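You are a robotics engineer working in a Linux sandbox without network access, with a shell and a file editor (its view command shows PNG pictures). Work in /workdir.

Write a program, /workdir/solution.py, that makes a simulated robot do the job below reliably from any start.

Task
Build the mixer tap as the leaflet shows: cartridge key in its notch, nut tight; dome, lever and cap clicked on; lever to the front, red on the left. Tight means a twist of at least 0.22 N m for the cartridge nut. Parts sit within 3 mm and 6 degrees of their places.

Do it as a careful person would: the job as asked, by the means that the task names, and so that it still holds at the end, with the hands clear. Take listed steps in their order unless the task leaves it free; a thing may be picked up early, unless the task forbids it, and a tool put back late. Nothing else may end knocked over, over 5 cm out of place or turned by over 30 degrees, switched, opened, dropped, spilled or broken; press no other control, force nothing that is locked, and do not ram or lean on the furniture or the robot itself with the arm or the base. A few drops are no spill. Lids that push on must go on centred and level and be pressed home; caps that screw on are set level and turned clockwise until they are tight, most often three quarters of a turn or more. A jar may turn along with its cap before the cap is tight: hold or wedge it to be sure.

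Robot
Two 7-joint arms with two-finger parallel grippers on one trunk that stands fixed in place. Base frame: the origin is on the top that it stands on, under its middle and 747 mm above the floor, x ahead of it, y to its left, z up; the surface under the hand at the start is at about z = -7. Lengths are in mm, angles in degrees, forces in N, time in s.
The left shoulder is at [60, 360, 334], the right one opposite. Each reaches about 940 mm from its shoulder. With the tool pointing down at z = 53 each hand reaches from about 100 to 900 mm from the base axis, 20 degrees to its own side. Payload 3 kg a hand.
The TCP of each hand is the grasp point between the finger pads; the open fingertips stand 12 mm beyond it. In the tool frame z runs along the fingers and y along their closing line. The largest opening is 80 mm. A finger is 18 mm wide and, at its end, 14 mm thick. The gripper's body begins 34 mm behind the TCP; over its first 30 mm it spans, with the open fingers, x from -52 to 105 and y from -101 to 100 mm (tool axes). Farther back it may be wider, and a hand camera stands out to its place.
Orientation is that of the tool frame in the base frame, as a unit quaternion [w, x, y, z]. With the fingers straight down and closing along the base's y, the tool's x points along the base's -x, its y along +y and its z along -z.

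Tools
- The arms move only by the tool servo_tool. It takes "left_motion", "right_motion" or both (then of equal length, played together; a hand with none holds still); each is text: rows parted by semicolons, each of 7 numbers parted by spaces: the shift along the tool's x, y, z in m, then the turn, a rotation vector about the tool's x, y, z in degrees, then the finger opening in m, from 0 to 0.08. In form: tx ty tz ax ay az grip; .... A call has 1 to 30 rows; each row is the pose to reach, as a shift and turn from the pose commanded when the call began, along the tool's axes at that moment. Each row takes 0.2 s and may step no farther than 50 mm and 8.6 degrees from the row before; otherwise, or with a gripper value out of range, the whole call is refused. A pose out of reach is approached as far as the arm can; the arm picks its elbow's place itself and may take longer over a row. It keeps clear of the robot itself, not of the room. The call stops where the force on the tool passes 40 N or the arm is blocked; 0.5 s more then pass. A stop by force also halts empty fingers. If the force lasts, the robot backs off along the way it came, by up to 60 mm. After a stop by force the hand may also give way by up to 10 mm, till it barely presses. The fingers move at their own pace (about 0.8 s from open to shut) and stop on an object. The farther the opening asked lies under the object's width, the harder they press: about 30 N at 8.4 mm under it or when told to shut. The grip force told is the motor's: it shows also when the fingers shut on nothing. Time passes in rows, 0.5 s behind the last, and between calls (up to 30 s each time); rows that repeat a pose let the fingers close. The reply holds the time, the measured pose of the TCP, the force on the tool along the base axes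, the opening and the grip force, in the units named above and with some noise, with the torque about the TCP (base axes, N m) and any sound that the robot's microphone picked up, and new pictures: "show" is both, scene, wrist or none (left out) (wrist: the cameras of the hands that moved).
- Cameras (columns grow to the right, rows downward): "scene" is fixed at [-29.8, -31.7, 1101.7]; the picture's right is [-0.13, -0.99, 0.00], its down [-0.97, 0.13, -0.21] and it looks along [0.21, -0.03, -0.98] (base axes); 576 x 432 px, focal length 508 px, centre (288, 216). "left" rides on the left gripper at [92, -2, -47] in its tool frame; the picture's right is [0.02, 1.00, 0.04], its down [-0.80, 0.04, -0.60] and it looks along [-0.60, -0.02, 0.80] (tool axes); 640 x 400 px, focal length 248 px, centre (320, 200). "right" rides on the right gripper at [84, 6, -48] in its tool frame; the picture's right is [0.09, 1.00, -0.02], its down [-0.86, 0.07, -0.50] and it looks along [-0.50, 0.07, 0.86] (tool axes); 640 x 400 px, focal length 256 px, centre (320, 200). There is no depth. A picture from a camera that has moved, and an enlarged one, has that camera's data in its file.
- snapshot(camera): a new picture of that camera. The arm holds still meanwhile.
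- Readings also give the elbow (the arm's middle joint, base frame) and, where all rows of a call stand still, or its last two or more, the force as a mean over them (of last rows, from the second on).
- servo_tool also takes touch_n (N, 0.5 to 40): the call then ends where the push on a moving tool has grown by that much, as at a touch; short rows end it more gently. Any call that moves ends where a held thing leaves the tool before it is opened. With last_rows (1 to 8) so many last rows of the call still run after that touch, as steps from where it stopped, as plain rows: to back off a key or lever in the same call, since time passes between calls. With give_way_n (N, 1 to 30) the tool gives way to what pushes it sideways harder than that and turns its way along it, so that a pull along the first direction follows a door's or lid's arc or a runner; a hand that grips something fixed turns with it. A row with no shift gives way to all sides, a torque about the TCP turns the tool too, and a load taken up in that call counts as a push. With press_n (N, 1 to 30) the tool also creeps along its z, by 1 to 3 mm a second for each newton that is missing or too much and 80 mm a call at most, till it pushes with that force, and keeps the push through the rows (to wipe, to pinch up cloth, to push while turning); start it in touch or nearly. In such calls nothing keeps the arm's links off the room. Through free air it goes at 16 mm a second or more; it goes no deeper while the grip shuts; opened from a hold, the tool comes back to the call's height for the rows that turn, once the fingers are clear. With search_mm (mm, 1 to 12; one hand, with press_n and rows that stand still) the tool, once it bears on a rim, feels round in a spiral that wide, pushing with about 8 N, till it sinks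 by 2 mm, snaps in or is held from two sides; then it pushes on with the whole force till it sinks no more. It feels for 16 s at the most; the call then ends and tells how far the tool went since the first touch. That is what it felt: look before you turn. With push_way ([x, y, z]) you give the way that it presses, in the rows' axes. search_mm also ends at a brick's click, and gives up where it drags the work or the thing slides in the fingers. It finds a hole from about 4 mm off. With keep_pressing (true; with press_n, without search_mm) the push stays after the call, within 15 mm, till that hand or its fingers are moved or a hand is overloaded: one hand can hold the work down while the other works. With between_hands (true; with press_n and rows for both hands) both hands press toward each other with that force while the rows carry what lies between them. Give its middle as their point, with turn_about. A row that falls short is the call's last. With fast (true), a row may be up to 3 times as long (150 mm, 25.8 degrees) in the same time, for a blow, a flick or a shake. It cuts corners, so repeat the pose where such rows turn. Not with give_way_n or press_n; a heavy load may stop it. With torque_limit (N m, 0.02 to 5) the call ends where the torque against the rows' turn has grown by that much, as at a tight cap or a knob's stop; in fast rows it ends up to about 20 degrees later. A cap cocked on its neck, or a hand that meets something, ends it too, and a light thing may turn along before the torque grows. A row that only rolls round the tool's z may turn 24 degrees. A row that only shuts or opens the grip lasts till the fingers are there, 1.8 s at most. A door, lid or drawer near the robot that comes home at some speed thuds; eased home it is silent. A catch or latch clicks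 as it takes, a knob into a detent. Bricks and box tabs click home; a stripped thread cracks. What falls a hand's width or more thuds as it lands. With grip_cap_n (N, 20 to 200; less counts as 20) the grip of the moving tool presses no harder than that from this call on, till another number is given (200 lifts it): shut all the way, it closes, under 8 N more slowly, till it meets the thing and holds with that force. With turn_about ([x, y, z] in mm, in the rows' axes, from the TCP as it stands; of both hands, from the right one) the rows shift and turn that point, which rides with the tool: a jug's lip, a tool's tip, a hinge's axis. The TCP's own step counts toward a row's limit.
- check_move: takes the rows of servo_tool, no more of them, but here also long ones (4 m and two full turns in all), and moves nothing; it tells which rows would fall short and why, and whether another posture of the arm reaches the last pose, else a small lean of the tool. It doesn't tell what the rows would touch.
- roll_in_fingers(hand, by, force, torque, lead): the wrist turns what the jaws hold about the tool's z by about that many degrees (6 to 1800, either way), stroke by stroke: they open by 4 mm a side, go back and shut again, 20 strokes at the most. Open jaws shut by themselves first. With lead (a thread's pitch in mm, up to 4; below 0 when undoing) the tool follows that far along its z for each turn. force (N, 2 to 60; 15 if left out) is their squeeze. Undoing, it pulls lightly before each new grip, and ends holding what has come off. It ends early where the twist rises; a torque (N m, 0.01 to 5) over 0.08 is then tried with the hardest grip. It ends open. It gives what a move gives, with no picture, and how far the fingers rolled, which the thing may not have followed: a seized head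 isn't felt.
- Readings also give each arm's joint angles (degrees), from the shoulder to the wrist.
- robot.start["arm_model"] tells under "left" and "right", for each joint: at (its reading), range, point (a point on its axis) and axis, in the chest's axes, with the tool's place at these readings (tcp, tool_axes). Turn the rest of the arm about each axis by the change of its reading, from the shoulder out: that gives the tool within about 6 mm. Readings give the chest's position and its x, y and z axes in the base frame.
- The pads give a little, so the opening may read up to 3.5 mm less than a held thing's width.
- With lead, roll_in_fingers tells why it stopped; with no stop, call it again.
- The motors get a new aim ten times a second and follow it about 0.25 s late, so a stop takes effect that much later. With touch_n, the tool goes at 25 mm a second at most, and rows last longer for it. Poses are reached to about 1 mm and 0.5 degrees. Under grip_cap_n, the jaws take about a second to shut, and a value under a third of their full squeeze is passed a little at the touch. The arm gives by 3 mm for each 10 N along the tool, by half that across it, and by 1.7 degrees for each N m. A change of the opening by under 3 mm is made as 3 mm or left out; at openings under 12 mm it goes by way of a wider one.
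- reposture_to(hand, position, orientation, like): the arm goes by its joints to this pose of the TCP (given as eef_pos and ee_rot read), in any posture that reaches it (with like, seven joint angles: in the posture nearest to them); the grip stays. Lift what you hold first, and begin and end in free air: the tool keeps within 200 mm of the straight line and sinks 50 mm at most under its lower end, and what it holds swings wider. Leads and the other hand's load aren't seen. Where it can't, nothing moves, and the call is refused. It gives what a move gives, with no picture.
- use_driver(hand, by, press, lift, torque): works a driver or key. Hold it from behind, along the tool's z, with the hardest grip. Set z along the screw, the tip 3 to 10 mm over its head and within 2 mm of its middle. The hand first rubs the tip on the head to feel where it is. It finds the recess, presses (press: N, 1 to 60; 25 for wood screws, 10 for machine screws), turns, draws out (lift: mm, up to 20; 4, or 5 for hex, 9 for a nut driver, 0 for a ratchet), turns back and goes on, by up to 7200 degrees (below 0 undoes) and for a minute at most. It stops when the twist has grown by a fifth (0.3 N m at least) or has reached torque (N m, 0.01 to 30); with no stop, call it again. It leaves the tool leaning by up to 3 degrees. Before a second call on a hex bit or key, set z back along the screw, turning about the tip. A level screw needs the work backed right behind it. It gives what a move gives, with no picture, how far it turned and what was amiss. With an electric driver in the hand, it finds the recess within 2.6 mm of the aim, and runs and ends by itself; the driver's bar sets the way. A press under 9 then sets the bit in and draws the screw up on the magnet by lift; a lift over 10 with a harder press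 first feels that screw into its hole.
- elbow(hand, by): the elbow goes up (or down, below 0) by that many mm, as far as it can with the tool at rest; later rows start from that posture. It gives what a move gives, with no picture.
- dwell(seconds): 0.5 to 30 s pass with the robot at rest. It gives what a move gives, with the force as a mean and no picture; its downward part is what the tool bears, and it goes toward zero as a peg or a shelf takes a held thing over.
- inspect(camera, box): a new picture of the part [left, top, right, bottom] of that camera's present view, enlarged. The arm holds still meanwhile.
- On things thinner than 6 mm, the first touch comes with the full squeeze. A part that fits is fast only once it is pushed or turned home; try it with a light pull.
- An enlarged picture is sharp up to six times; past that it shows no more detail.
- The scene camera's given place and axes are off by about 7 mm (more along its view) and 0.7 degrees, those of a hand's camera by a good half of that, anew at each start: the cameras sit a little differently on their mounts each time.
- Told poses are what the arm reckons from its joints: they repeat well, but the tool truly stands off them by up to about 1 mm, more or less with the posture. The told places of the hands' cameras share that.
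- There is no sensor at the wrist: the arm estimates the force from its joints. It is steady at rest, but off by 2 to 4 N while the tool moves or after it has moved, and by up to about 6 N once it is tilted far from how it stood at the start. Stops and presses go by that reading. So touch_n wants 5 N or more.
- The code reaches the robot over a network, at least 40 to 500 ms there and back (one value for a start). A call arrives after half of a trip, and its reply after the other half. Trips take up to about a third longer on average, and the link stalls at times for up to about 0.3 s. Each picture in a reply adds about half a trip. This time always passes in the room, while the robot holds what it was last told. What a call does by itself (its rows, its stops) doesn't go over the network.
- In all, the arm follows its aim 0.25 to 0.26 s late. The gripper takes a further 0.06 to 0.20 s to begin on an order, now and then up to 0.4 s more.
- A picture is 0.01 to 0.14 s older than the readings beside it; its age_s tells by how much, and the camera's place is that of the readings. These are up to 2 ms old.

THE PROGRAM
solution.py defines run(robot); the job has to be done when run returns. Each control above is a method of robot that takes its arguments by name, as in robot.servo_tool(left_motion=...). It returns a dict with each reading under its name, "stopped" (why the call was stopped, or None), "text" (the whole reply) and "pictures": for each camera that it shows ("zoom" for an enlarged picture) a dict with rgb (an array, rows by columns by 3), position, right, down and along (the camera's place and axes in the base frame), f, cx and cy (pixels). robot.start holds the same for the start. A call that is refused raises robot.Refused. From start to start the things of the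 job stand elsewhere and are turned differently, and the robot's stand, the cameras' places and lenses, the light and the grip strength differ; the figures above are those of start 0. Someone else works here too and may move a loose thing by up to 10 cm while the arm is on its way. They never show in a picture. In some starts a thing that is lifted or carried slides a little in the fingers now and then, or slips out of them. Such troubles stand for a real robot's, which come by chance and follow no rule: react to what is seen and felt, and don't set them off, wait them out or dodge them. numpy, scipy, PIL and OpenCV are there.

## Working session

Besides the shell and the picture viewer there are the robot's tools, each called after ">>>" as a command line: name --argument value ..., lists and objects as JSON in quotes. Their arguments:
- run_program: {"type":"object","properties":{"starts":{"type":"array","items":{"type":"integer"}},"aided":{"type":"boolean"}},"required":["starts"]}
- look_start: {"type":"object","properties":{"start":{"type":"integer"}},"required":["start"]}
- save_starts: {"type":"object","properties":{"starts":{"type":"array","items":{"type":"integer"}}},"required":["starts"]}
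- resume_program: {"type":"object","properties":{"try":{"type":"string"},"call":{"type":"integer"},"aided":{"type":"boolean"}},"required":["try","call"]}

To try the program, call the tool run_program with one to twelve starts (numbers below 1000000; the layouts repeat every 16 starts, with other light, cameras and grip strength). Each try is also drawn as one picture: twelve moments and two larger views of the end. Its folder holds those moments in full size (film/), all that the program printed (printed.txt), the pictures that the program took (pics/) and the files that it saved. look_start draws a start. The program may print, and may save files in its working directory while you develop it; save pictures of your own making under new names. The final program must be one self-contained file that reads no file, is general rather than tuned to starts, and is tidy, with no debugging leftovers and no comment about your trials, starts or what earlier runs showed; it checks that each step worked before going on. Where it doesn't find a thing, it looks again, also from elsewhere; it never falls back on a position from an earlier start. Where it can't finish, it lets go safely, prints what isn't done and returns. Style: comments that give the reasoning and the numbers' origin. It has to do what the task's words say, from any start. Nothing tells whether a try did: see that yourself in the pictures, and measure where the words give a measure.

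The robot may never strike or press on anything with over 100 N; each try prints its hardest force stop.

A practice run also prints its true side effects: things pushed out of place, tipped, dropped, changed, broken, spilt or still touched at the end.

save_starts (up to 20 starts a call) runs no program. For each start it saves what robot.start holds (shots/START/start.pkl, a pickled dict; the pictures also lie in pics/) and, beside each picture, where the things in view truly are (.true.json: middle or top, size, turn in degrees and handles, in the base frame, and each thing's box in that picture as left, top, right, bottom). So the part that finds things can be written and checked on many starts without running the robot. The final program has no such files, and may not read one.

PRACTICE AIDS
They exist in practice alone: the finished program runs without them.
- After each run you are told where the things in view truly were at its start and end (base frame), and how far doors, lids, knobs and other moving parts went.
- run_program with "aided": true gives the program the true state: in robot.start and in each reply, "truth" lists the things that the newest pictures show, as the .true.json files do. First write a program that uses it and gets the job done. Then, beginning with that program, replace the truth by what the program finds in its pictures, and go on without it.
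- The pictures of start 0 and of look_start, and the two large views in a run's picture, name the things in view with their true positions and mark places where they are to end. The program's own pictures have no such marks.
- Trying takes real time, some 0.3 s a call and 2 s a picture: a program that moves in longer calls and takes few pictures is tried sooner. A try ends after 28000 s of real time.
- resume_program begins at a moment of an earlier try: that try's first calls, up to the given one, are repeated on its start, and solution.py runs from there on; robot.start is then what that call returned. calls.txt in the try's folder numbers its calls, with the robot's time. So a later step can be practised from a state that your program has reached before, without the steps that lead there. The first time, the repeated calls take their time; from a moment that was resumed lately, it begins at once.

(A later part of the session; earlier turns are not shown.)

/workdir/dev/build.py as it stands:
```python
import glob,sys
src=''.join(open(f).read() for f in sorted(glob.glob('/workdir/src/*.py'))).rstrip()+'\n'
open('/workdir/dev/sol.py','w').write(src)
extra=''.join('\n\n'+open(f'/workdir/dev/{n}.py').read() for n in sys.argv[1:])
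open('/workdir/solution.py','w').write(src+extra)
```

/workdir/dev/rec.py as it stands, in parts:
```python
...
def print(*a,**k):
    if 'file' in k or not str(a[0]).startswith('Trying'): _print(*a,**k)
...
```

>>> run_program --starts '[214,215,216,217,218,219,220,221,222,223,224,225]'

```text
start 214: the program ran to its end; ended at 881 s after 603 calls; force stops 0; side effects: none; picture: runs/069_start214/film.png
truly, at the start (base frame, mm): glide ring middle [348.0, 361.0, 20.0], turned 101.0 degrees; swivel spout middle [239.0, 124.0, 20.0], turned 86.0 degrees; glide ring middle [351.0, 294.0, 20.0], turned 92.0 degrees; mixer cartridge middle [197.0, 40.0, 28.0], turned -177.0 degrees; heat stop ring middle [352.0, 228.0, 21.0], turned 40.0 degrees; cartridge nut middle [236.0, 4.0, 6.0], turned -56.0 degrees; dome cover middle [146.0, -37.0, 11.0], turned 85.0 degrees; mixer lever middle [285.0, -236.0, 14.0], turned 18.0 degrees; red and blue index cap middle [268.0, -334.0, 4.0], turned -133.0 degrees; leaflet middle [549.0, -107.0, 130.0], turned -101.0 degrees; tap parts board middle [393.0, 295.0, 15.0], turned -89.0 degrees
truly, at the end (base frame, mm): glide ring middle [336.0, 16.0, 76.0], turned 80.0 degrees; swivel spout middle [286.0, 21.0, 67.0], turned -96.0 degrees; glide ring middle [336.0, 16.0, 36.0], turned 85.0 degrees; mixer cartridge middle [338.0, 16.0, 91.0], turned -96.0 degrees; heat stop ring middle [336.0, 17.0, 100.0], turned 35.0 degrees; cartridge nut middle [336.0, 16.0, 88.0], turned 129.0 degrees; dome cover middle [336.0, 16.0, 93.0], turned 61.0 degrees; mixer lever middle [305.0, 20.0, 124.0], turned -96.0 degrees; red and blue index cap middle [337.0, 16.0, 135.0], turned -95.0 degrees
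The tap is built.

start 215: the program ran to its end; ended at 951 s after 824 calls; force stops 0; side effects: none; picture: runs/069_start215/film.png
truly, at the start (base frame, mm): glide ring middle [257.0, 355.0, 16.0], turned -76.0 degrees; swivel spout middle [442.0, 228.0, 18.0], turned -23.0 degrees; glide ring middle [273.0, 284.0, 16.0], turned -84.0 degrees; heat stop ring middle [292.0, 216.0, 17.0], turned -76.0 degrees; cartridge nut middle [428.0, -11.0, 3.0], turned 63.0 degrees; dome cover middle [370.0, -434.0, 8.0], turned -116.0 degrees; mixer lever middle [187.0, -68.0, 11.0], turned 165.0 degrees; red and blue index cap middle [222.0, -253.0, 1.0], turned -120.0 degrees; leaflet middle [622.0, -27.0, 127.0], turned -89.0 degrees; pipe clips carton middle [702.0, -518.0, 29.0], turned -88.0 degrees
truly, at the end (base frame, mm): glide ring middle [339.0, 26.0, 76.0], turned -98.0 degrees; swivel spout middle [285.0, 27.0, 67.0], turned -91.0 degrees; glide ring middle [339.0, 26.0, 35.0], turned -100.0 degrees; mixer cartridge middle [340.0, 27.0, 91.0], turned -90.0 degrees; heat stop ring middle [339.0, 26.0, 101.0], turned -92.0 degrees; cartridge nut middle [339.0, 26.0, 89.0], turned -115.0 degrees; dome cover middle [339.0, 26.0, 94.0], turned -48.0 degrees; mixer lever middle [306.0, 27.0, 126.0], turned -91.0 degrees; red and blue index cap middle [339.0, 27.0, 137.0], turned -90.0 degrees
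Trying again: the spout is not where it was seen
The tap is built.

start 216: the program ran to its end; ended at 1058 s after 642 calls; force stops 0; side effects: none; picture: runs/069_start216/film.png
truly, at the start (base frame, mm): glide ring middle [277.0, 305.0, 11.0], turned -110.0 degrees; swivel spout middle [415.0, 115.0, 13.0], turned 163.0 degrees; glide ring middle [265.0, 234.0, 11.0], turned 87.0 degrees; mixer cartridge middle [351.0, -321.0, 21.0], turned 169.0 degrees; heat stop ring middle [253.0, 166.0, 12.0], turned -78.0 degrees; cartridge nut middle [309.0, -192.0, -1.0], turned 68.0 degrees; dome cover middle [164.0, -44.0, 4.0], turned -72.0 degrees; mixer lever middle [174.0, 41.0, 6.0], turned -83.0 degrees; red and blue index cap middle [365.0, -264.0, -4.0], turned -53.0 degrees; leaflet middle [602.0, 80.0, 123.0], turned -79.0 degrees; tap grease carton middle [623.0, 437.0, 11.0], turned -86.0 degrees; tap parts board middle [313.0, 226.0, 6.0], turned -100.0 degrees
truly, at the end (base frame, mm): glide ring middle [330.0, -40.0, 70.0], turned -129.0 degrees; swivel spout middle [278.0, -45.0, 61.0], turned -83.0 degrees; glide ring middle [331.0, -40.0, 30.0], turned 69.0 degrees; mixer cartridge middle [332.0, -40.0, 85.0], turned -82.0 degrees; heat stop ring middle [330.0, -39.0, 95.0], turned -102.0 degrees; dome cover middle [330.0, -40.0, 87.0], turned -56.0 degrees; mixer lever middle [299.0, -43.0, 118.0], turned -84.0 degrees; red and blue index cap middle [330.0, -40.0, 130.0], turned -83.0 degrees
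Trying again: the left hand was held up (stopped in row 4 (left hand): the held thing left the tool)
Trying again: the lever is not between the fingers
The tap is built.

start 217: the program ran to its end; ended at 913 s after 570 calls; force stops 0; side effects: none; picture: runs/069_start217/film.png
truly, at the start (base frame, mm): glide ring middle [311.0, 337.0, 17.0], turned -74.0 degrees; swivel spout middle [405.0, 185.0, 24.0], turned -34.0 degrees; glide ring middle [311.0, 271.0, 17.0], turned -110.0 degrees; mixer cartridge middle [235.0, 119.0, 28.0], turned 119.0 degrees; heat stop ring middle [311.0, 208.0, 18.0], turned -77.0 degrees; cartridge nut middle [339.0, -212.0, 5.0], turned 29.0 degrees; dome cover middle [150.0, 51.0, 10.0], turned 44.0 degrees; mixer lever middle [256.0, -197.0, 13.0], turned -167.0 degrees; red and blue index cap middle [157.0, -239.0, 3.0], turned 32.0 degrees; leaflet middle [602.0, -3.0, 129.0], turned -97.0 degrees; tap grease carton middle [697.0, 441.0, 15.0], turned -161.0 degrees; tap parts board middle [355.0, 271.0, 12.0], turned -90.0 degrees
truly, at the end (base frame, mm): glide ring middle [323.0, 22.0, 77.0], turned -96.0 degrees; swivel spout middle [271.0, 29.0, 68.0], turned -97.0 degrees; glide ring middle [323.0, 22.0, 36.0], turned -116.0 degrees; mixer cartridge middle [325.0, 22.0, 92.0], turned -97.0 degrees; heat stop ring middle [323.0, 23.0, 102.0], turned -84.0 degrees; cartridge nut middle [323.0, 22.0, 89.0], turned -134.0 degrees; dome cover middle [323.0, 22.0, 94.0], turned 29.0 degrees; mixer lever middle [291.0, 26.0, 125.0], turned -97.0 degrees; red and blue index cap middle [323.0, 22.0, 137.0], turned -97.0 degrees
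The tap is built.

start 218: the program ran to its end; ended at 1011 s after 678 calls; force stops 0; side effects: none; picture: runs/069_start218/film.png
truly, at the start (base frame, mm): glide ring middle [331.0, 437.0, 18.0], turned 73.0 degrees; swivel spout middle [77.0, 145.0, 19.0], turned 45.0 degrees; glide ring middle [308.0, 371.0, 18.0], turned -115.0 degrees; mixer cartridge middle [197.0, 166.0, 28.0], turned -101.0 degrees; heat stop ring middle [285.0, 307.0, 19.0], turned -110.0 degrees; cartridge nut middle [50.0, -201.0, 5.0], turned 20.0 degrees; dome cover middle [283.0, -70.0, 10.0], turned -133.0 degrees; mixer lever middle [209.0, 38.0, 13.0], turned -5.0 degrees; red and blue index cap middle [111.0, -52.0, 3.0], turned -18.0 degrees; leaflet middle [552.0, 122.0, 129.0], turned -112.0 degrees; tap parts board middle [348.0, 357.0, 13.0], turned -110.0 degrees; tap grease carton middle [728.0, 489.0, 15.0], turned -135.0 degrees
truly, at the end (base frame, mm): glide ring middle [295.0, 102.0, 79.0], turned 13.0 degrees; swivel spout middle [243.0, 116.0, 70.0], turned -105.0 degrees; glide ring middle [296.0, 102.0, 37.0], turned -129.0 degrees; mixer cartridge middle [297.0, 102.0, 94.0], turned -105.0 degrees; heat stop ring middle [296.0, 102.0, 105.0], turned -124.0 degrees; cartridge nut middle [295.0, 102.0, 92.0], turned 142.0 degrees; dome cover middle [295.0, 102.0, 97.0], turned -117.0 degrees; mixer lever middle [264.0, 110.0, 129.0], turned -104.0 degrees; red and blue index cap middle [296.0, 102.0, 141.0], turned -105.0 degrees; envelopes carton middle [364.0, -961.0, 52.0], turned -100.0 degrees
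The tap is built.

start 219: the program ran to its end; ended at 1161 s after 696 calls; force stops 1, the hardest at 40 N; side effects: none; picture: runs/069_start219/film.png
truly, at the start (base frame, mm): glide ring middle [284.0, 422.0, 15.0], turned -95.0 degrees; swivel spout middle [382.0, 299.0, 25.0], turned 163.0 degrees; glide ring middle [275.0, 351.0, 15.0], turned 83.0 degrees; mixer cartridge middle [264.0, -110.0, 25.0], turned 28.0 degrees; heat stop ring middle [266.0, 282.0, 16.0], turned -97.0 degrees; cartridge nut middle [20.0, -99.0, 3.0], turned 50.0 degrees; dome cover middle [428.0, 68.0, 7.0], turned -72.0 degrees; mixer lever middle [196.0, -216.0, 10.0], turned -43.0 degrees; red and blue index cap middle [212.0, 150.0, 0.0], turned -177.0 degrees; leaflet middle [583.0, 60.0, 126.0], turned -101.0 degrees; tap parts board middle [319.0, 346.0, 10.0], turned -97.0 degrees
truly, at the end (base frame, mm): glide ring middle [306.0, 63.0, 75.0], turned -164.0 degrees; swivel spout middle [255.0, 73.0, 66.0], turned -102.0 degrees; glide ring middle [306.0, 62.0, 34.0], turned 70.0 degrees; mixer cartridge middle [308.0, 62.0, 90.0], turned -103.0 degrees; heat stop ring middle [307.0, 62.0, 100.0], turned -109.0 degrees; cartridge nut middle [307.0, 62.0, 87.0], turned 123.0 degrees; dome cover middle [307.0, 62.0, 93.0], turned -55.0 degrees; mixer lever middle [275.0, 68.0, 124.0], turned -102.0 degrees; red and blue index cap middle [307.0, 62.0, 136.0], turned -102.0 degrees
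The tap is built.

start 220: the program ran to its end; ended at 893 s after 570 calls; force stops 0; side effects: none; picture: runs/069_start220/film.png
truly, at the start (base frame, mm): glide ring middle [115.0, 211.0, 16.0], turned -103.0 degrees; swivel spout middle [418.0, 136.0, 17.0], turned 33.0 degrees; glide ring middle [109.0, 140.0, 16.0], turned -85.0 degrees; mixer cartridge middle [286.0, -213.0, 25.0], turned -70.0 degrees; heat stop ring middle [99.0, 72.0, 17.0], turned -95.0 degrees; cartridge nut middle [442.0, -260.0, 4.0], turned -63.0 degrees; dome cover middle [132.0, -229.0, 8.0], turned -61.0 degrees; mixer lever middle [190.0, -55.0, 11.0], turned 84.0 degrees; red and blue index cap middle [263.0, -173.0, 1.0], turned 65.0 degrees; leaflet middle [610.0, 64.0, 128.0], turned -86.0 degrees; pipe clips carton middle [683.0, -500.0, 28.0], turned -29.0 degrees
truly, at the end (base frame, mm): glide ring middle [322.0, 21.0, 73.0], turned -132.0 degrees; swivel spout middle [271.0, 17.0, 64.0], turned -85.0 degrees; glide ring middle [322.0, 22.0, 33.0], turned -113.0 degrees; mixer cartridge middle [324.0, 22.0, 87.0], turned -85.0 degrees; heat stop ring middle [323.0, 22.0, 97.0], turned -120.0 degrees; cartridge nut middle [322.0, 22.0, 84.0], turned 0.0 degrees; dome cover middle [322.0, 22.0, 89.0], turned -29.0 degrees; mixer lever middle [292.0, 18.0, 120.0], turned -84.0 degrees; red and blue index cap middle [322.0, 21.0, 130.0], turned -85.0 degrees
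The tap is built.

start 221: the program ran to its end; ended at 944 s after 789 calls; force stops 0; side effects: none; picture: runs/069_start221/film.png
truly, at the start (base frame, mm): glide ring middle [247.0, 386.0, 14.0], turned 84.0 degrees; swivel spout middle [339.0, 334.0, 31.0], turned 178.0 degrees; glide ring middle [258.0, 313.0, 14.0], turned 103.0 degrees; mixer cartridge middle [352.0, -22.0, 24.0], turned 125.0 degrees; heat stop ring middle [268.0, 242.0, 15.0], turned -178.0 degrees; cartridge nut middle [243.0, 80.0, 2.0], turned -33.0 degrees; dome cover middle [269.0, -45.0, 7.0], turned 103.0 degrees; mixer lever middle [341.0, -252.0, 9.0], turned -129.0 degrees; red and blue index cap middle [180.0, -130.0, -1.0], turned -117.0 degrees; leaflet middle [533.0, 120.0, 126.0], turned -100.0 degrees; tap parts board middle [302.0, 320.0, 9.0], turned -82.0 degrees; tap grease carton middle [652.0, 616.0, 14.0], turned -74.0 degrees
truly, at the end (base frame, mm): glide ring middle [323.0, 95.0, 73.0], turned 68.0 degrees; swivel spout middle [271.0, 97.0, 64.0], turned -92.0 degrees; glide ring middle [323.0, 95.0, 32.0], turned 86.0 degrees; mixer cartridge middle [325.0, 95.0, 87.0], turned -92.0 degrees; heat stop ring middle [323.0, 95.0, 97.0], turned 166.0 degrees; cartridge nut middle [323.0, 95.0, 85.0], turned -37.0 degrees; dome cover middle [323.0, 95.0, 90.0], turned 100.0 degrees; mixer lever middle [292.0, 96.0, 121.0], turned -92.0 degrees; red and blue index cap middle [323.0, 95.0, 132.0], turned -92.0 degrees
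The tap is built.

start 222: the program ran to its end; ended at 1075 s after 634 calls; force stops 0; side effects: none; picture: runs/069_start222/film.png
truly, at the start (base frame, mm): glide ring middle [247.0, 326.0, 18.0], turned 119.0 degrees; swivel spout middle [405.0, 203.0, 22.0], turned 19.0 degrees; glide ring middle [253.0, 259.0, 19.0], turned -88.0 degrees; mixer cartridge middle [157.0, -159.0, 30.0], turned -28.0 degrees; heat stop ring middle [255.0, 196.0, 20.0], turned 0.0 degrees; cartridge nut middle [244.0, 40.0, 7.0], turned 9.0 degrees; dome cover middle [366.0, -323.0, 11.0], turned 79.0 degrees; mixer lever middle [441.0, -130.0, 14.0], turned 152.0 degrees; red and blue index cap middle [281.0, -281.0, 4.0], turned -91.0 degrees; leaflet middle [615.0, 7.0, 130.0], turned -77.0 degrees; tap parts board middle [295.0, 261.0, 14.0], turned -88.0 degrees; pipe clips carton middle [703.0, -409.0, 34.0], turned -21.0 degrees; tap grease carton middle [628.0, 506.0, 17.0], turned -79.0 degrees
truly, at the end (base frame, mm): glide ring middle [365.0, 7.0, 80.0], turned 126.0 degrees; swivel spout middle [312.0, 2.0, 70.0], turned -85.0 degrees; glide ring middle [365.0, 7.0, 38.0], turned -115.0 degrees; heat stop ring middle [366.0, 7.0, 105.0], turned -25.0 degrees; cartridge nut middle [365.0, 7.0, 92.0], turned 128.0 degrees; dome cover middle [365.0, 7.0, 98.0], turned 88.0 degrees; mixer lever middle [333.0, 3.0, 129.0], turned -83.0 degrees; red and blue index cap middle [365.0, 7.0, 141.0], turned -85.0 degrees
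Trying again: the cartridge nut is not where it was seen
The tap is built.

start 223: the program ran to its end; ended at 1638 s after 1215 calls; force stops 0; side effects: none; picture: runs/069_start223/film.png
truly, at the start (base frame, mm): glide ring middle [226.0, 396.0, 19.0], turned -83.0 degrees; swivel spout middle [12.0, 168.0, 20.0], turned -95.0 degrees; glide ring middle [240.0, 322.0, 19.0], turned 93.0 degrees; mixer cartridge middle [243.0, -86.0, 29.0], turned -166.0 degrees; heat stop ring middle [253.0, 255.0, 20.0], turned -155.0 degrees; cartridge nut middle [49.0, -140.0, 6.0], turned 115.0 degrees; dome cover middle [106.0, 11.0, 11.0], turned 63.0 degrees; mixer lever middle [335.0, 146.0, 13.0], turned 154.0 degrees; red and blue index cap middle [177.0, -198.0, 3.0], turned -65.0 degrees; leaflet middle [536.0, 149.0, 129.0], turned -75.0 degrees; tap grease carton middle [507.0, 704.0, 17.0], turned -73.0 degrees; tap parts board middle [283.0, 333.0, 14.0], turned -79.0 degrees
truly, at the end (base frame, mm): glide ring middle [246.0, 77.0, 78.0], turned -89.0 degrees; swivel spout middle [194.0, 67.0, 69.0], turned -78.0 degrees; glide ring middle [246.0, 78.0, 37.0], turned 88.0 degrees; mixer cartridge middle [247.0, 78.0, 93.0], turned -77.0 degrees; heat stop ring middle [246.0, 78.0, 103.0], turned -157.0 degrees; dome cover middle [246.0, 78.0, 96.0], turned 65.0 degrees; mixer lever middle [214.0, 72.0, 127.0], turned -80.0 degrees; red and blue index cap middle [246.0, 78.0, 138.0], turned -79.0 degrees
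Trying again: the dome is not where it was seen
Trying again: the lever is not where it was seen
Trying again: the right hand was held up (stopped in row 7 (right hand): the held thing left the tool)
The tap is built.

start 224: the program ran to its end; ended at 1056 s after 738 calls; force stops 0; side effects: none; picture: runs/069_start224/film.png
truly, at the start (base frame, mm): glide ring middle [143.0, 162.0, 14.0], turned 75.0 degrees; swivel spout middle [254.0, -89.0, 15.0], turned 94.0 degrees; glide ring middle [133.0, 87.0, 14.0], turned 57.0 degrees; mixer cartridge middle [397.0, -410.0, 23.0], turned 81.0 degrees; heat stop ring middle [122.0, 15.0, 15.0], turned 27.0 degrees; cartridge nut middle [88.0, -243.0, 1.0], turned 18.0 degrees; dome cover middle [400.0, -118.0, 6.0], turned -6.0 degrees; red and blue index cap middle [223.0, -201.0, -1.0], turned 89.0 degrees; leaflet middle [543.0, -262.0, 125.0], turned -90.0 degrees; tap grease carton middle [610.0, 271.0, 12.0], turned -104.0 degrees
truly, at the end (base frame, mm): glide ring middle [283.0, -182.0, 70.0], turned 48.0 degrees; swivel spout middle [233.0, -182.0, 62.0], turned -90.0 degrees; glide ring middle [283.0, -182.0, 31.0], turned 45.0 degrees; mixer cartridge middle [285.0, -182.0, 84.0], turned -90.0 degrees; heat stop ring middle [283.0, -182.0, 94.0], turned 29.0 degrees; cartridge nut middle [283.0, -182.0, 82.0], turned -137.0 degrees; dome cover middle [283.0, -182.0, 87.0], turned -25.0 degrees; mixer lever middle [252.0, -182.0, 117.0], turned -90.0 degrees; red and blue index cap middle [283.0, -182.0, 128.0], turned -90.0 degrees
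The tap is built.

start 225: the program ran to its end; ended at 867 s after 539 calls; force stops 0; side effects: none; picture: runs/069_start225/film.png
truly, at the start (base frame, mm): glide ring middle [209.0, 197.0, 17.0], turned 118.0 degrees; swivel spout middle [233.0, -141.0, 19.0], turned 42.0 degrees; glide ring middle [257.0, 147.0, 17.0], turned 146.0 degrees; mixer cartridge middle [477.0, -407.0, 27.0], turned -20.0 degrees; heat stop ring middle [308.0, 96.0, 18.0], turned 13.0 degrees; cartridge nut middle [381.0, -442.0, 5.0], turned -75.0 degrees; dome cover middle [440.0, -151.0, 10.0], turned -160.0 degrees; mixer lever middle [475.0, -337.0, 13.0], turned -122.0 degrees; red and blue index cap middle [291.0, -222.0, 3.0], turned 74.0 degrees; leaflet middle [642.0, -59.0, 129.0], turned -77.0 degrees; tap grease carton middle [553.0, 464.0, 16.0], turned -68.0 degrees
truly, at the end (base frame, mm): glide ring middle [350.0, -121.0, 76.0], turned 87.0 degrees; swivel spout middle [301.0, -133.0, 66.0], turned -77.0 degrees; glide ring middle [350.0, -121.0, 35.0], turned 112.0 degrees; mixer cartridge middle [352.0, -120.0, 90.0], turned -77.0 degrees; heat stop ring middle [350.0, -120.0, 100.0], turned -3.0 degrees; cartridge nut middle [350.0, -121.0, 87.0], turned 72.0 degrees; dome cover middle [350.0, -121.0, 92.0], turned -156.0 degrees; mixer lever middle [320.0, -127.0, 123.0], turned -77.0 degrees; red and blue index cap middle [350.0, -120.0, 134.0], turned -77.0 degrees
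The tap is built.
```

```bash
cd /workdir && ls runs/069_start219 | head; grep -n -i "force\|limit\|stop" runs/069_start219/calls.txt | cut -c1-260 | grep -v -i "by as much as was asked" | head -20; head -5 runs/069_start219/calls.txt | cut -c1-200
```

```text
calls.txt
film
film.png
pics
printed.txt
solution.py
1 0.2 s check_move
2 3.9 s servo_tool
3 6.3 s servo_tool
4 7.3 s servo_tool
5 7.7 s check_move
```

View /workdir/runs/069_start219/film.png

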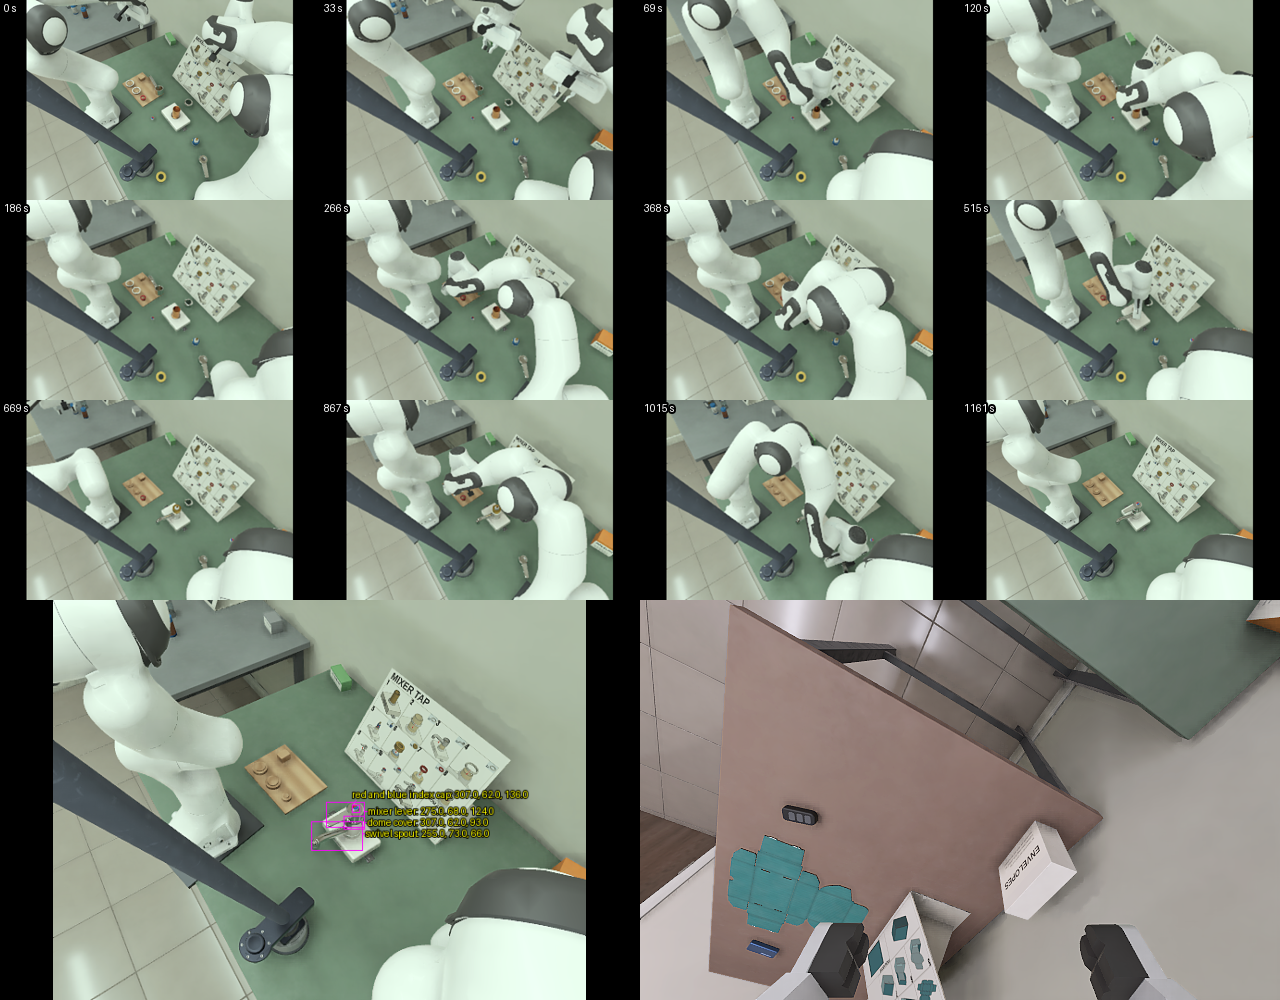

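```bash
cd /workdir && cmp solution.py bak/solution_069.py && cmp solution.py runs/069_start219/solution.py && echo "clean build is backed up" && python3 dev/build.py rec guard && wc -l solution.py
```

```text
clean build is backed up
2483 solution.py
```

>>> run_program --starts '[219]'

```text
start 219: the program ran to its end; ended at 1225 s after 736 calls; force stops 0; side effects: none; picture: runs/070_start219/film.png
truly, at the start (base frame, mm): glide ring middle [284.0, 422.0, 15.0], turned -95.0 degrees; swivel spout middle [382.0, 299.0, 25.0], turned 163.0 degrees; glide ring middle [275.0, 351.0, 15.0], turned 83.0 degrees; mixer cartridge middle [264.0, -110.0, 25.0], turned 28.0 degrees; heat stop ring middle [266.0, 282.0, 16.0], turned -97.0 degrees; cartridge nut middle [20.0, -99.0, 3.0], turned 50.0 degrees; dome cover middle [428.0, 68.0, 7.0], turned -72.0 degrees; mixer lever middle [196.0, -216.0, 10.0], turned -43.0 degrees; red and blue index cap middle [212.0, 150.0, 0.0], turned -177.0 degrees; leaflet middle [583.0, 60.0, 126.0], turned -101.0 degrees; tap parts board middle [319.0, 346.0, 10.0], turned -97.0 degrees
truly, at the end (base frame, mm): glide ring middle [307.0, 63.0, 75.0], turned -166.0 degrees; swivel spout middle [255.0, 73.0, 66.0], turned -101.0 degrees; glide ring middle [306.0, 62.0, 34.0], turned 26.0 degrees; mixer cartridge middle [308.0, 62.0, 90.0], turned -103.0 degrees; heat stop ring middle [307.0, 63.0, 100.0], turned -109.0 degrees; cartridge nut middle [307.0, 62.0, 87.0], turned 125.0 degrees; dome cover middle [307.0, 62.0, 93.0], turned -59.0 degrees; mixer lever middle [275.0, 69.0, 124.0], turned -101.0 degrees; red and blue index cap middle [307.0, 62.0, 136.0], turned -102.0 degrees
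The tap is built.
```

```bash
cd /workdir && cp bak/solution_069.py solution.py && python3 - <<'EOF'
def load(r):
    out=[];last=0
    for l in open(f'runs/{r}/calls.txt'):
        p=l.split(); t=float(p[1]); out.append((int(p[0]),p[3],round(t-last,1),t)); last=t
    return out
a,b=load('069_start219'),load('070_start219')
import difflib
sm=difflib.SequenceMatcher(None,[x[1] for x in a],[x[1] for x in b],autojunk=False)
for tag,i1,i2,j1,j2 in sm.get_opcodes():
    if tag!='equal': print(tag,i1,i2,j1,j2,'t',a[min(i1,len(a)-1)][3])
print([ (x[0],x[3]) for x in a if x[1]=='roll_in_fingers'],[ (x[0],x[3]) for x in b if x[1]=='roll_in_fingers'])
EOF
grep -n "STATE\|TROUBLE" runs/070_start219/log.txt | cut -c1-120
```

```text
insert 159 159 159 171 t 186.1
insert 173 173 185 187 t 218.3
insert 176 176 190 191 t 226.1
insert 191 191 206 207 t 251.8
delete 203 207 219 219 t 270.6
insert 226 226 238 240 t 307.6
delete 257 265 271 271 t 328.7
delete 270 273 276 276 t 354.0
insert 311 311 314 316 t 422.9
delete 316 383 321 321 t 430.2
insert 410 410 348 471 t 585.8
delete 422 430 483 483 t 609.2
delete 451 458 504 504 t 660.9
delete 460 466 506 506 t 684.1
insert 499 499 539 540 t 829.7
delete 504 505 545 545 t 844.8
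insert 592 592 632 633 t 1003.2
delete 603 604 644 644 t 1021.8
insert 626 626 666 667 t 1055.2
[(473, 733.2), (474, 781.0), (475, 793.4)] [(513, 803.6), (514, 843.1), (515, 856.3)]
144:STATE 0 call 91
339:STATE r call 232
440:STATE 1 call 298
502:STATE 2 call 331
583:STATE 3 call 378
594:TROUBLE the cartridge is not where it was seen
728:STATE 4 call 457
870:STATE 5 call 541
943:STATE 6 call 581
1012:STATE 7 call 618
1139:STATE 8 call 687
```

```bash
cd /workdir && cat > solution.py <<'EOF'
import re
def run(robot):
    s = robot.start
    print(re.findall('stops so far[^\n]*', s['text']), s['stopped'], s.get('heard'))
    for h in ('left', 'right'):
        print(h, s[h + '_eef_pos'], s[h + '_gripper_width'], s[h + '_wrist_force'])
EOF
```

```text
(no output)
```

>>> resume_program --try "069_start219" --call 476

```text
start 219: the program ran to its end; ended at 792 s after 0 calls; force stops 0; side effects: none; picture: runs/071_start219/film.png
truly, at the start (base frame, mm): glide ring middle [284.0, 422.0, 15.0], turned -95.0 degrees; swivel spout middle [382.0, 299.0, 25.0], turned 163.0 degrees; glide ring middle [275.0, 351.0, 15.0], turned 83.0 degrees; mixer cartridge middle [264.0, -110.0, 25.0], turned 28.0 degrees; heat stop ring middle [266.0, 282.0, 16.0], turned -97.0 degrees; cartridge nut middle [20.0, -99.0, 3.0], turned 50.0 degrees; dome cover middle [428.0, 68.0, 7.0], turned -72.0 degrees; mixer lever middle [196.0, -216.0, 10.0], turned -43.0 degrees; red and blue index cap middle [212.0, 150.0, 0.0], turned -177.0 degrees; leaflet middle [583.0, 60.0, 126.0], turned -101.0 degrees; tap parts board middle [319.0, 346.0, 10.0], turned -97.0 degrees
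truly, at the end (base frame, mm): glide ring middle [307.0, 62.0, 75.0], turned -168.0 degrees; swivel spout middle [255.0, 74.0, 66.0], turned -104.0 degrees; glide ring middle [306.0, 63.0, 34.0], turned 70.0 degrees; mixer cartridge middle [308.0, 62.0, 90.0], turned -102.0 degrees; heat stop ring middle [266.0, 282.0, 16.0], turned -97.0 degrees; cartridge nut middle [307.0, 62.0, 87.0], turned 124.0 degrees; dome cover middle [428.0, 68.0, 7.0], turned -72.0 degrees; mixer lever middle [196.0, -216.0, 10.0], turned -43.0 degrees; red and blue index cap middle [410.0, -240.0, 0.0], turned 135.0 degrees; leaflet middle [583.0, 60.0, 126.0], turned -101.0 degrees; tap parts board middle [319.0, 346.0, 10.0], turned -97.0 degrees
[] None None
left [306.7, 62.3, 151.1] 69.1 [-1.8, -1.8, 0.3]
right [199.4, -734.6, 400.7] 79.9 [-0.1, -2.1, 0.5]
```

>>> resume_program --try "069_start219" --call 695

```text
refused: call: 1 to 693 in that try
```

>>> resume_program --try "069_start219" --call 693

```text
start 219: the program ran to its end; ended at 1156 s after 0 calls; force stops 0; side effects: none; picture: runs/072_start219/film.png
truly, at the start (base frame, mm): glide ring middle [284.0, 422.0, 15.0], turned -95.0 degrees; swivel spout middle [382.0, 299.0, 25.0], turned 163.0 degrees; glide ring middle [275.0, 351.0, 15.0], turned 83.0 degrees; mixer cartridge middle [264.0, -110.0, 25.0], turned 28.0 degrees; heat stop ring middle [266.0, 282.0, 16.0], turned -97.0 degrees; cartridge nut middle [20.0, -99.0, 3.0], turned 50.0 degrees; dome cover middle [428.0, 68.0, 7.0], turned -72.0 degrees; mixer lever middle [196.0, -216.0, 10.0], turned -43.0 degrees; red and blue index cap middle [212.0, 150.0, 0.0], turned -177.0 degrees; leaflet middle [583.0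, 60.0, 126.0], turned -101.0 degrees; tap parts board middle [319.0, 346.0, 10.0], turned -97.0 degrees
truly, at the end (base frame, mm): glide ring middle [307.0, 63.0, 75.0], turned -166.0 degrees; swivel spout middle [255.0, 73.0, 66.0], turned -102.0 degrees; glide ring middle [306.0, 63.0, 34.0], turned 70.0 degrees; mixer cartridge middle [308.0, 62.0, 90.0], turned -102.0 degrees; cartridge nut middle [307.0, 62.0, 87.0], turned 124.0 degrees; dome cover middle [307.0, 62.0, 93.0], turned -56.0 degrees; mixer lever middle [275.0, 69.0, 124.0], turned -103.0 degrees; red and blue index cap middle [306.0, 62.0, 136.0], turned -102.0 degrees
[] None None
left [200.2, 735.5, 400.0] 79.9 [0.4, -1.5, 2.6]
right [200.7, -735.0, 400.0] 79.9 [1.2, -2.1, 0.1]
```

```bash
cd /workdir && cp bak/solution_069.py solution.py && cat src/2_shapes.py && grep -n "open(\|print(\|pickle\|truth\|imwrite\|np.load\|np.save\|time\.sleep" solution.py
```

```text
# --------------------------------------------------------------------------------------------
# The parts' shapes
# --------------------------------------------------------------------------------------------

def around(radius, z, count=16, start=0.0, end=360.0):
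    """Points on a level arc."""
    angles = np.radians(start + (np.arange(count) + 0.5) * (end - start) / count)
    return np.c_[radius * np.cos(angles), radius * np.sin(angles), np.full(count, float(z))]


def between(a, b, count=8):
    return np.linspace(np.array(a, float), np.array(b, float), count)


def mirrored(*lines):
    """Lines together with their images across the plane y = 0."""
    return [(np.multiply(a, (1, s, 1)), np.multiply(b, (1, s, 1)))
            for a, b in lines for s in (1, -1)]


@dataclass
class Shape:
    """What shows of a part. Its origin is the middle of its main top face, z is its axis and x
    points to its one-sided feature (notch, tube, key, handle, red half).

    The sizes were triangulated from close pictures. All parts of a kit share one scale, which
    is measured on the tap's body.
    """
    height: float                                  # from its foot up to the origin
    circles: list                                  # edges: (radius, z[, x]), the two plainest first
    solids: list                                   # (inner radius, outer radius, bottom, top)
    colours: list                                  # (name, points), the same all round
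    lines: list = field(default_factory=list)      # straight edges: (end, end)
    rods: list = field(default_factory=list)       # cylinders seen in outline: (end, end, radius)
    marks: list = field(default_factory=list)      # (name, points) that tell where x points
    limb: list = field(default_factory=list)       # balls (middle, radius) round what sticks out
    rests: dict = field(default_factory=dict)      # x's dip, by the rolls at which it can lie
    fallen: dict = field(default_factory=dict)     # more edges, which show once it has fallen over


SHAPES = {
    'base': Shape(
        height=31.0,
        circles=[],
        solids=[(0, 21.0, 0.0, 65.0)],
        colours=[('white', around(36.0, 0.0))],
        lines=mirrored(((49.2, 5, -1), (49.2, 65, -1)), ((-49.2, 5, -1), (-49.2, 65, -1)),
                       ((-40, 73.8, -1), (40, 73.8, -1))),
        marks=[('white', np.r_[between((-38, 64, 0), (38, 64, 0)),
                               between((-38, -64, 0), (38, -64, 0))])]),
    'body': Shape(
        height=96.3,
        circles=[(20.7, -1.0), (17.7, -1.1), (20.0, 0.0), (18.8, 0.0)],
        solids=[(17.7, 20.7, -60.0, -0.5)],
        colours=[('reddish', around(12.0, 0.0)), ('reddish', around(19.3, 0.0)),
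                 ('white', around(36.0, -65.0))],
        lines=mirrored(((17.4, 3.5, -1.5), (17.4, 3.5, -11.0)),
                       ((18.3, 3.5, 0.0), (19.9, 3.5, 0.0))),
        rods=[((0, 0, -3), (0, 0, -55), 20.7)]),
    'ring': Shape(
        height=6.2,
        circles=[(25.7, 0.0), (21.15, -1.1), (25.7, -6.2), (21.15, -5.1)],
        solids=[(21.15, 25.7, -6.2, 0.0)],
        colours=[('white', around(23.7, 0.0)), ('lit', around(8.0, 0.0)),
                 ('ground', around(32.0, -6.0))]),
    'spout': Shape(
        height=35.5,
        circles=[(25.65, 0.0), (21.2, -1.2), (22.05, 0.0), (21.15, -34.3)],
        solids=[(21.15, 25.65, -35.5, 0.0)],
        colours=[('other', around(23.8, 0.0)), ('ground', around(32.0, 0.0)),
                 ('ground', around(15.0, 0.0))],
        rods=[((38, 0, -16.9), (92, 0, 5.8), 8.8)],
        marks=[('grey', between((40, 0, -14), (72, 0, -1))),
               ('grey', between((78, 0, 2), (110, 0, 10))),
               ('ground', np.r_[between((45, 15, -14), (110, 15, 8)),
                                between((45, -15, -14), (110, -15, 8))])],
        limb=[((35, 0, -18), 11), ((50, 0, -12), 11), ((65, 0, -6), 11), ((80, 0, 1), 11),
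              ((95, 0, 10), 11), ((110, 0, 12), 11), ((121, 0, 5), 12), ((121, 0, -1), 12)],
        rests={0: 13, 90: 6, -90: 6, 180: -10},
        fallen=dict(circles=[(25.65, -35.5), (22.05, -35.5), (11.5, -12.0, 120.5)],
                    rods=[((120.5, 0, 1), (120.5, 0, -11), 9.3)])),
    'cartridge': Shape(
        height=33.8,
        circles=[(17.3, 0.0), (11.4, 12.8), (17.45, -21.3), (17.45, -26.7), (17.2, -33.3)],
        solids=[(0, 17.3, -33.8, 0.0), (0, 11.4, 0.0, 12.8), (0, 6.0, 12.8, 30.0)],
        colours=[('blue', around(14.6, 0.0)), ('white', around(9.0, 12.8))],
        lines=mirrored(((15.9, 2.6, 0), (20.3, 2.6, 0)), ((20.7, 0.2, 0), (20.7, 2.2, 0)),
                       ((15.5, 0.2, 0), (15.5, 2.2, 0))),
        rods=[((0, 0, -2), (0, 0, -31), 17.3)],
        marks=[('warm', around(1.3, 0.0, 6) + (18.1, 0, 0))],
        rests={0: 0, 90: 0},
        fallen=dict(rods=[((0, 0, 1), (0, 0, 12), 11.4), ((0, 0, 14), (0, 0, 29), 5.3)])),
    'nut': Shape(
        height=17.7,
        circles=[(23.3, 0.0), (12.15, -1.2), (12.95, 0.0), (12.15, -3.0), (23.3, -17.7)],
        solids=[(12.15, 23.3, -3.0, 0.0), (21.0, 23.3, -17.7, -2.0)],
        colours=[('reddish', around(15.0, 0.0)), ('reddish', around(21.0, 0.0)),
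                 ('ground', around(31.0, -17.0))],
        rests={0: 0, 180: 0},
        fallen=dict(circles=[(21.2, -17.7)])),
    'stop': Shape(
        height=7.8,
        circles=[(16.3, 0.0), (11.8, -0.9), (12.6, 0.0), (16.3, -7.8), (11.8, -6.8)],
        solids=[(11.8, 16.3, -7.8, 0.0)],
        colours=[('red', around(14.3, 0.0))]),
    'dome': Shape(
        height=27.3,
        circles=[(17.1, 0.0), (17.1, -10.0), (26.6, -27.3)],
        solids=[(17.1, 21.5, -10.0, 0.0), (21.0, 25.0, -10.0, -4.0), (23.6, 26.6, -27.3, -8.0)],
        colours=[('grey', around(19.5, 0.0)), ('ground', around(34.0, -27.0))],
        rods=[((0, 0, -11), (0, 0, -26), 26.6)],
        rests={0: 0, 180: 0},
        fallen=dict(circles=[(23.8, -27.3)])),
    'lever': Shape(
        height=27.1,
        circles=[(19.2, 0.0), (9.2, -0.8), (10.2, 0.0), (22.7, -4.0)],
        solids=[(9.2, 19.2, -8.0, 0.0), (7.3, 22.7, -27.1, -4.0)],
        colours=[('grey', around(14.5, 0.0)), ('ground', around(31.0, -27.0, 12, 50, 310))],
        lines=mirrored(((28, 11.35, -3.1), (82, 8.5, 3.5)), ((87.9, 0.5, 3.5), (87.9, 5, 3.5))),
        marks=[('grey', between((30, 4, -2), (82, 4, 4))),
               ('grey', between((30, -4, -2), (82, -4, 4)))],
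        limb=[((32, 0, -4), 12), ((48, 0, -2), 11.5), ((64, 0, 0), 11), ((79, 0, 1), 10.5)],
        rests={0: 0, 90: 9, -90: 9, 180: -3},
        fallen=dict(circles=[(22.7, -27.1), (7.3, -27.1)],
                    lines=mirrored(((28, 10.3, -9.7), (82, 7.5, -0.5))))),
    'cap': Shape(
        height=13.0,
        circles=[(7.6, 0.0), (8.8, -0.7), (8.8, -12.2)],
        solids=[(0, 8.8, -13.0, 0.0)],
        colours=[('other', around(4.5, 0.0)), ('ground', around(15.0, -13.0))],
        lines=mirrored(((0, 0.4, 0), (0, 6.8, 0))),
        rods=[((0, 0, -1.5), (0, 0, -11.5), 8.8)],
        marks=[('reddish', around(4.5, 0.0, 12, -85, 85)),
               ('bluish', around(4.5, 0.0, 12, 95, 265))],
        rests={0: 0, 90: 0, 180: 0}),
}

# A finger pad's plainest edges in the tool frame, with y counted from its gripping face: its
# two seams with the light finger, its upper rear edge, and the outline of its rounded tip.
PAD_EDGES = [((8.75, 9.42, -4.0), (8.75, 9.42, 8.5)), ((-7.5, 8.03, -5.5), (7.5, 8.03, -5.5)),
             ((-8.75, 0.8, -5.13), (-8.75, 7.4, -5.13)), ((7.7, 1.5, 10.96), (7.7, 8.6, 10.96))]
TIP = 12.0  # the fingertips beyond the TCP


1754:                    print(f'The {swung.name} may be a little off the front: {trouble}')
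1766:                print(f'Trying again: {trouble}')
2351:        print('The tap is built.')
2353:        print(f'Giving up: {trouble}')
2354:        print('Not done:', ', '.join(step.name for step in job.to_do))
```

```bash
cd /workdir && python3 - <<'EOF'
import tokenize,re
out=[]
for f in ('src/3_vision.py','src/4_survey.py'):
    for t in tokenize.generate_tokens(open(f).readline):
        if t.type==tokenize.COMMENT and not t.string.startswith('# ------'): out.append(t.string)
        elif t.type==tokenize.STRING and t.string.startswith('"""'): out.append(re.sub(r'\s+',' ',t.string.strip('"')))
print('\n'.join(out))
EOF
grep -n -i -w "trial\|trials\|run [0-9]*\|start [0-9]\+\|earlier\|practice\|debug\|todo" solution.py
```

```text
# Pictures, and matching shapes to them
# the share of a shape's edges that has to be found; chance gives 0.2 to 0.4
An image's values between its pixels; zero outside of it.
# remap wants short rows
Red and blue against green, as logarithms: shade and exposure hardly change them.
A picture from a hand's camera, with the poses of the camera and of the fingers.
How well each pixel has that colour, from 0 to 1.
Takes the view into another frame.
Where the lines of sight through these points meet a level plane.
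The pixels of points on edges, and the normals of the edges there.
Which points lie in the picture and not behind a finger.
# above the pad the finger bends outward
The pixels that look past the fingers.
How well the colours at these points fit a name, from 0 to 1.
Names for colours under one camera's cast.
Takes white from the fingers' light sides, and the top's green from the bulk of it.
How well colours fit a name, from 0 to 1.
# The top's green deepens in shadows. No part is green, save where chrome mirrors it.
# brass, copper, wood
# Glare leaves little of a colour, but it still tells the redder from the bluer.
The direction of the edges at each pixel as (cos, sin) of twice its angle, so that light to dark and dark to light count alike. Slopes under the floor are taken for noise.
# Dividing by the strongest slope nearby keeps strong edges as narrow as weak ones.
Points and tangents along straight edges.
A shape at the kit's scale. `screens` are what may hide it.
Points round its core, in its own frame.
Points round its core, and then round its limb.
Points on what faces up. Everywhere else chrome mirrors the green of the top.
Points just outside of its outline.
Points and tangents, in the shape's frame, of its lines and of its rods' outlines.
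Points and tangents of the edges that this view shows.
How well the patches that show have their colours; None if none shows.
The two finger pads as a model, with the tool frame for its own.
For each pixel, the offset along its normal to the likeliest edge, and if there is one.
Moves a model's edges onto the pictures' edges by robust least squares. `slack` is how far the pose may be off the anchor, along and about the given axes. Returns the pose and the share of the model's edges that were found in place. 
# Neighbouring points err alike, so each counts as if it were good to 0.4 mm only.
For each shift of some edges, the share of them that runs along edges of the picture.
The best fit of a model near any of the guessed poses; `span` is how far to look along the axes. Returns what `refine` returns.
A pose turned about its own z in small steps, up to that far either way.
The guess at which a part's one-sided feature fits best, and how well, from 0 to 1.
# Finding things on the top
Square cells over all of the top that the hands reach: rows along x, columns along y.
An image of a view, redrawn on the level plane at z.
A filter that averages over these offsets.
Where the view shows the circles and colours of a part's top face, if that lay at z.
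# the plan's columns run along y
How surely the views show that part there, from 0 to 1.
# Glare or a neighbour may spoil one view, so the best one counts for half.
# How high over the top a part's foot usually lies, and at most: the rings wait on stands.
The likeliest places of an upright part in the allowed cells, as (merit, thing).
# it rests on its hub and its nose
# the merit from which a part counts as found lying somewhere
A part's pose as it lies at that roll on the plane z = 0, with its core over the origin.
Like `match`, but also by colour, for a part on its side shows few and confusing edges, and by the slant at which it would rest, for the spout looks much the same upside down.
# its two faces differ by their colours alone
How a part most likely lies near a spot of the ground, as (merit, thing).
# the thickness of the parts' board
# the height of a cell with nothing on it
The coarse cells at level z that some view shows in that colour.
The parts of a mask that a figure fits into.
The robot's own post and arm bases over the coarse cells, measured in its pictures.
The leaflet, and all beyond the top's far edge: wide areas where no view shows green. They are taken to rise from their near edge as the leaflet does, by a good 70 degrees, and on to a height that no hand crosses, for there may be a wall.
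Where the parts' wooden board lies.
The z of all but the tap and its parts, which cover the `known` cells. Whatever covers the top and is not the board is taken to be as high as a carton.
Where something of a part's size lies with bare ground round it, in the allowed cells.
# brass has the colour of wood
# chrome shows by its crest
# What is wider than any part is a carton; what is wider than the board lies beyond the top.
# 0 if it is upright, else how it has fallen over (see Shape.rests)
The pose of the middle of its round core.
The z of the top of its round core, outside of a circle that wide.
The middle and the radius of a ball round it, or round its round core alone.
The z of its upper side over the coarse cells.
# 100 x 149 mm, with a low screwed tab at either end
The coarse cells that these things cover.
Points on the faces of a box that spans these ranges.
Both fingers in the tool frame: 18 x 14 mm at their rounded ends, bent outward above.
The rest of a hand in the tool frame, as measured in the other hand's pictures: its beam, the box on one side, the camera on its strut on the other, and the wrist.
The heights of everything that a hand has to keep clear of.
How deep points lie in what stands within a margin round them.
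The room round a hand in steps from 0, where it would collide, to 5. A step is 2.5 mm at the fingers and twice that at the rest of the hand, whose shape is known less well.
```

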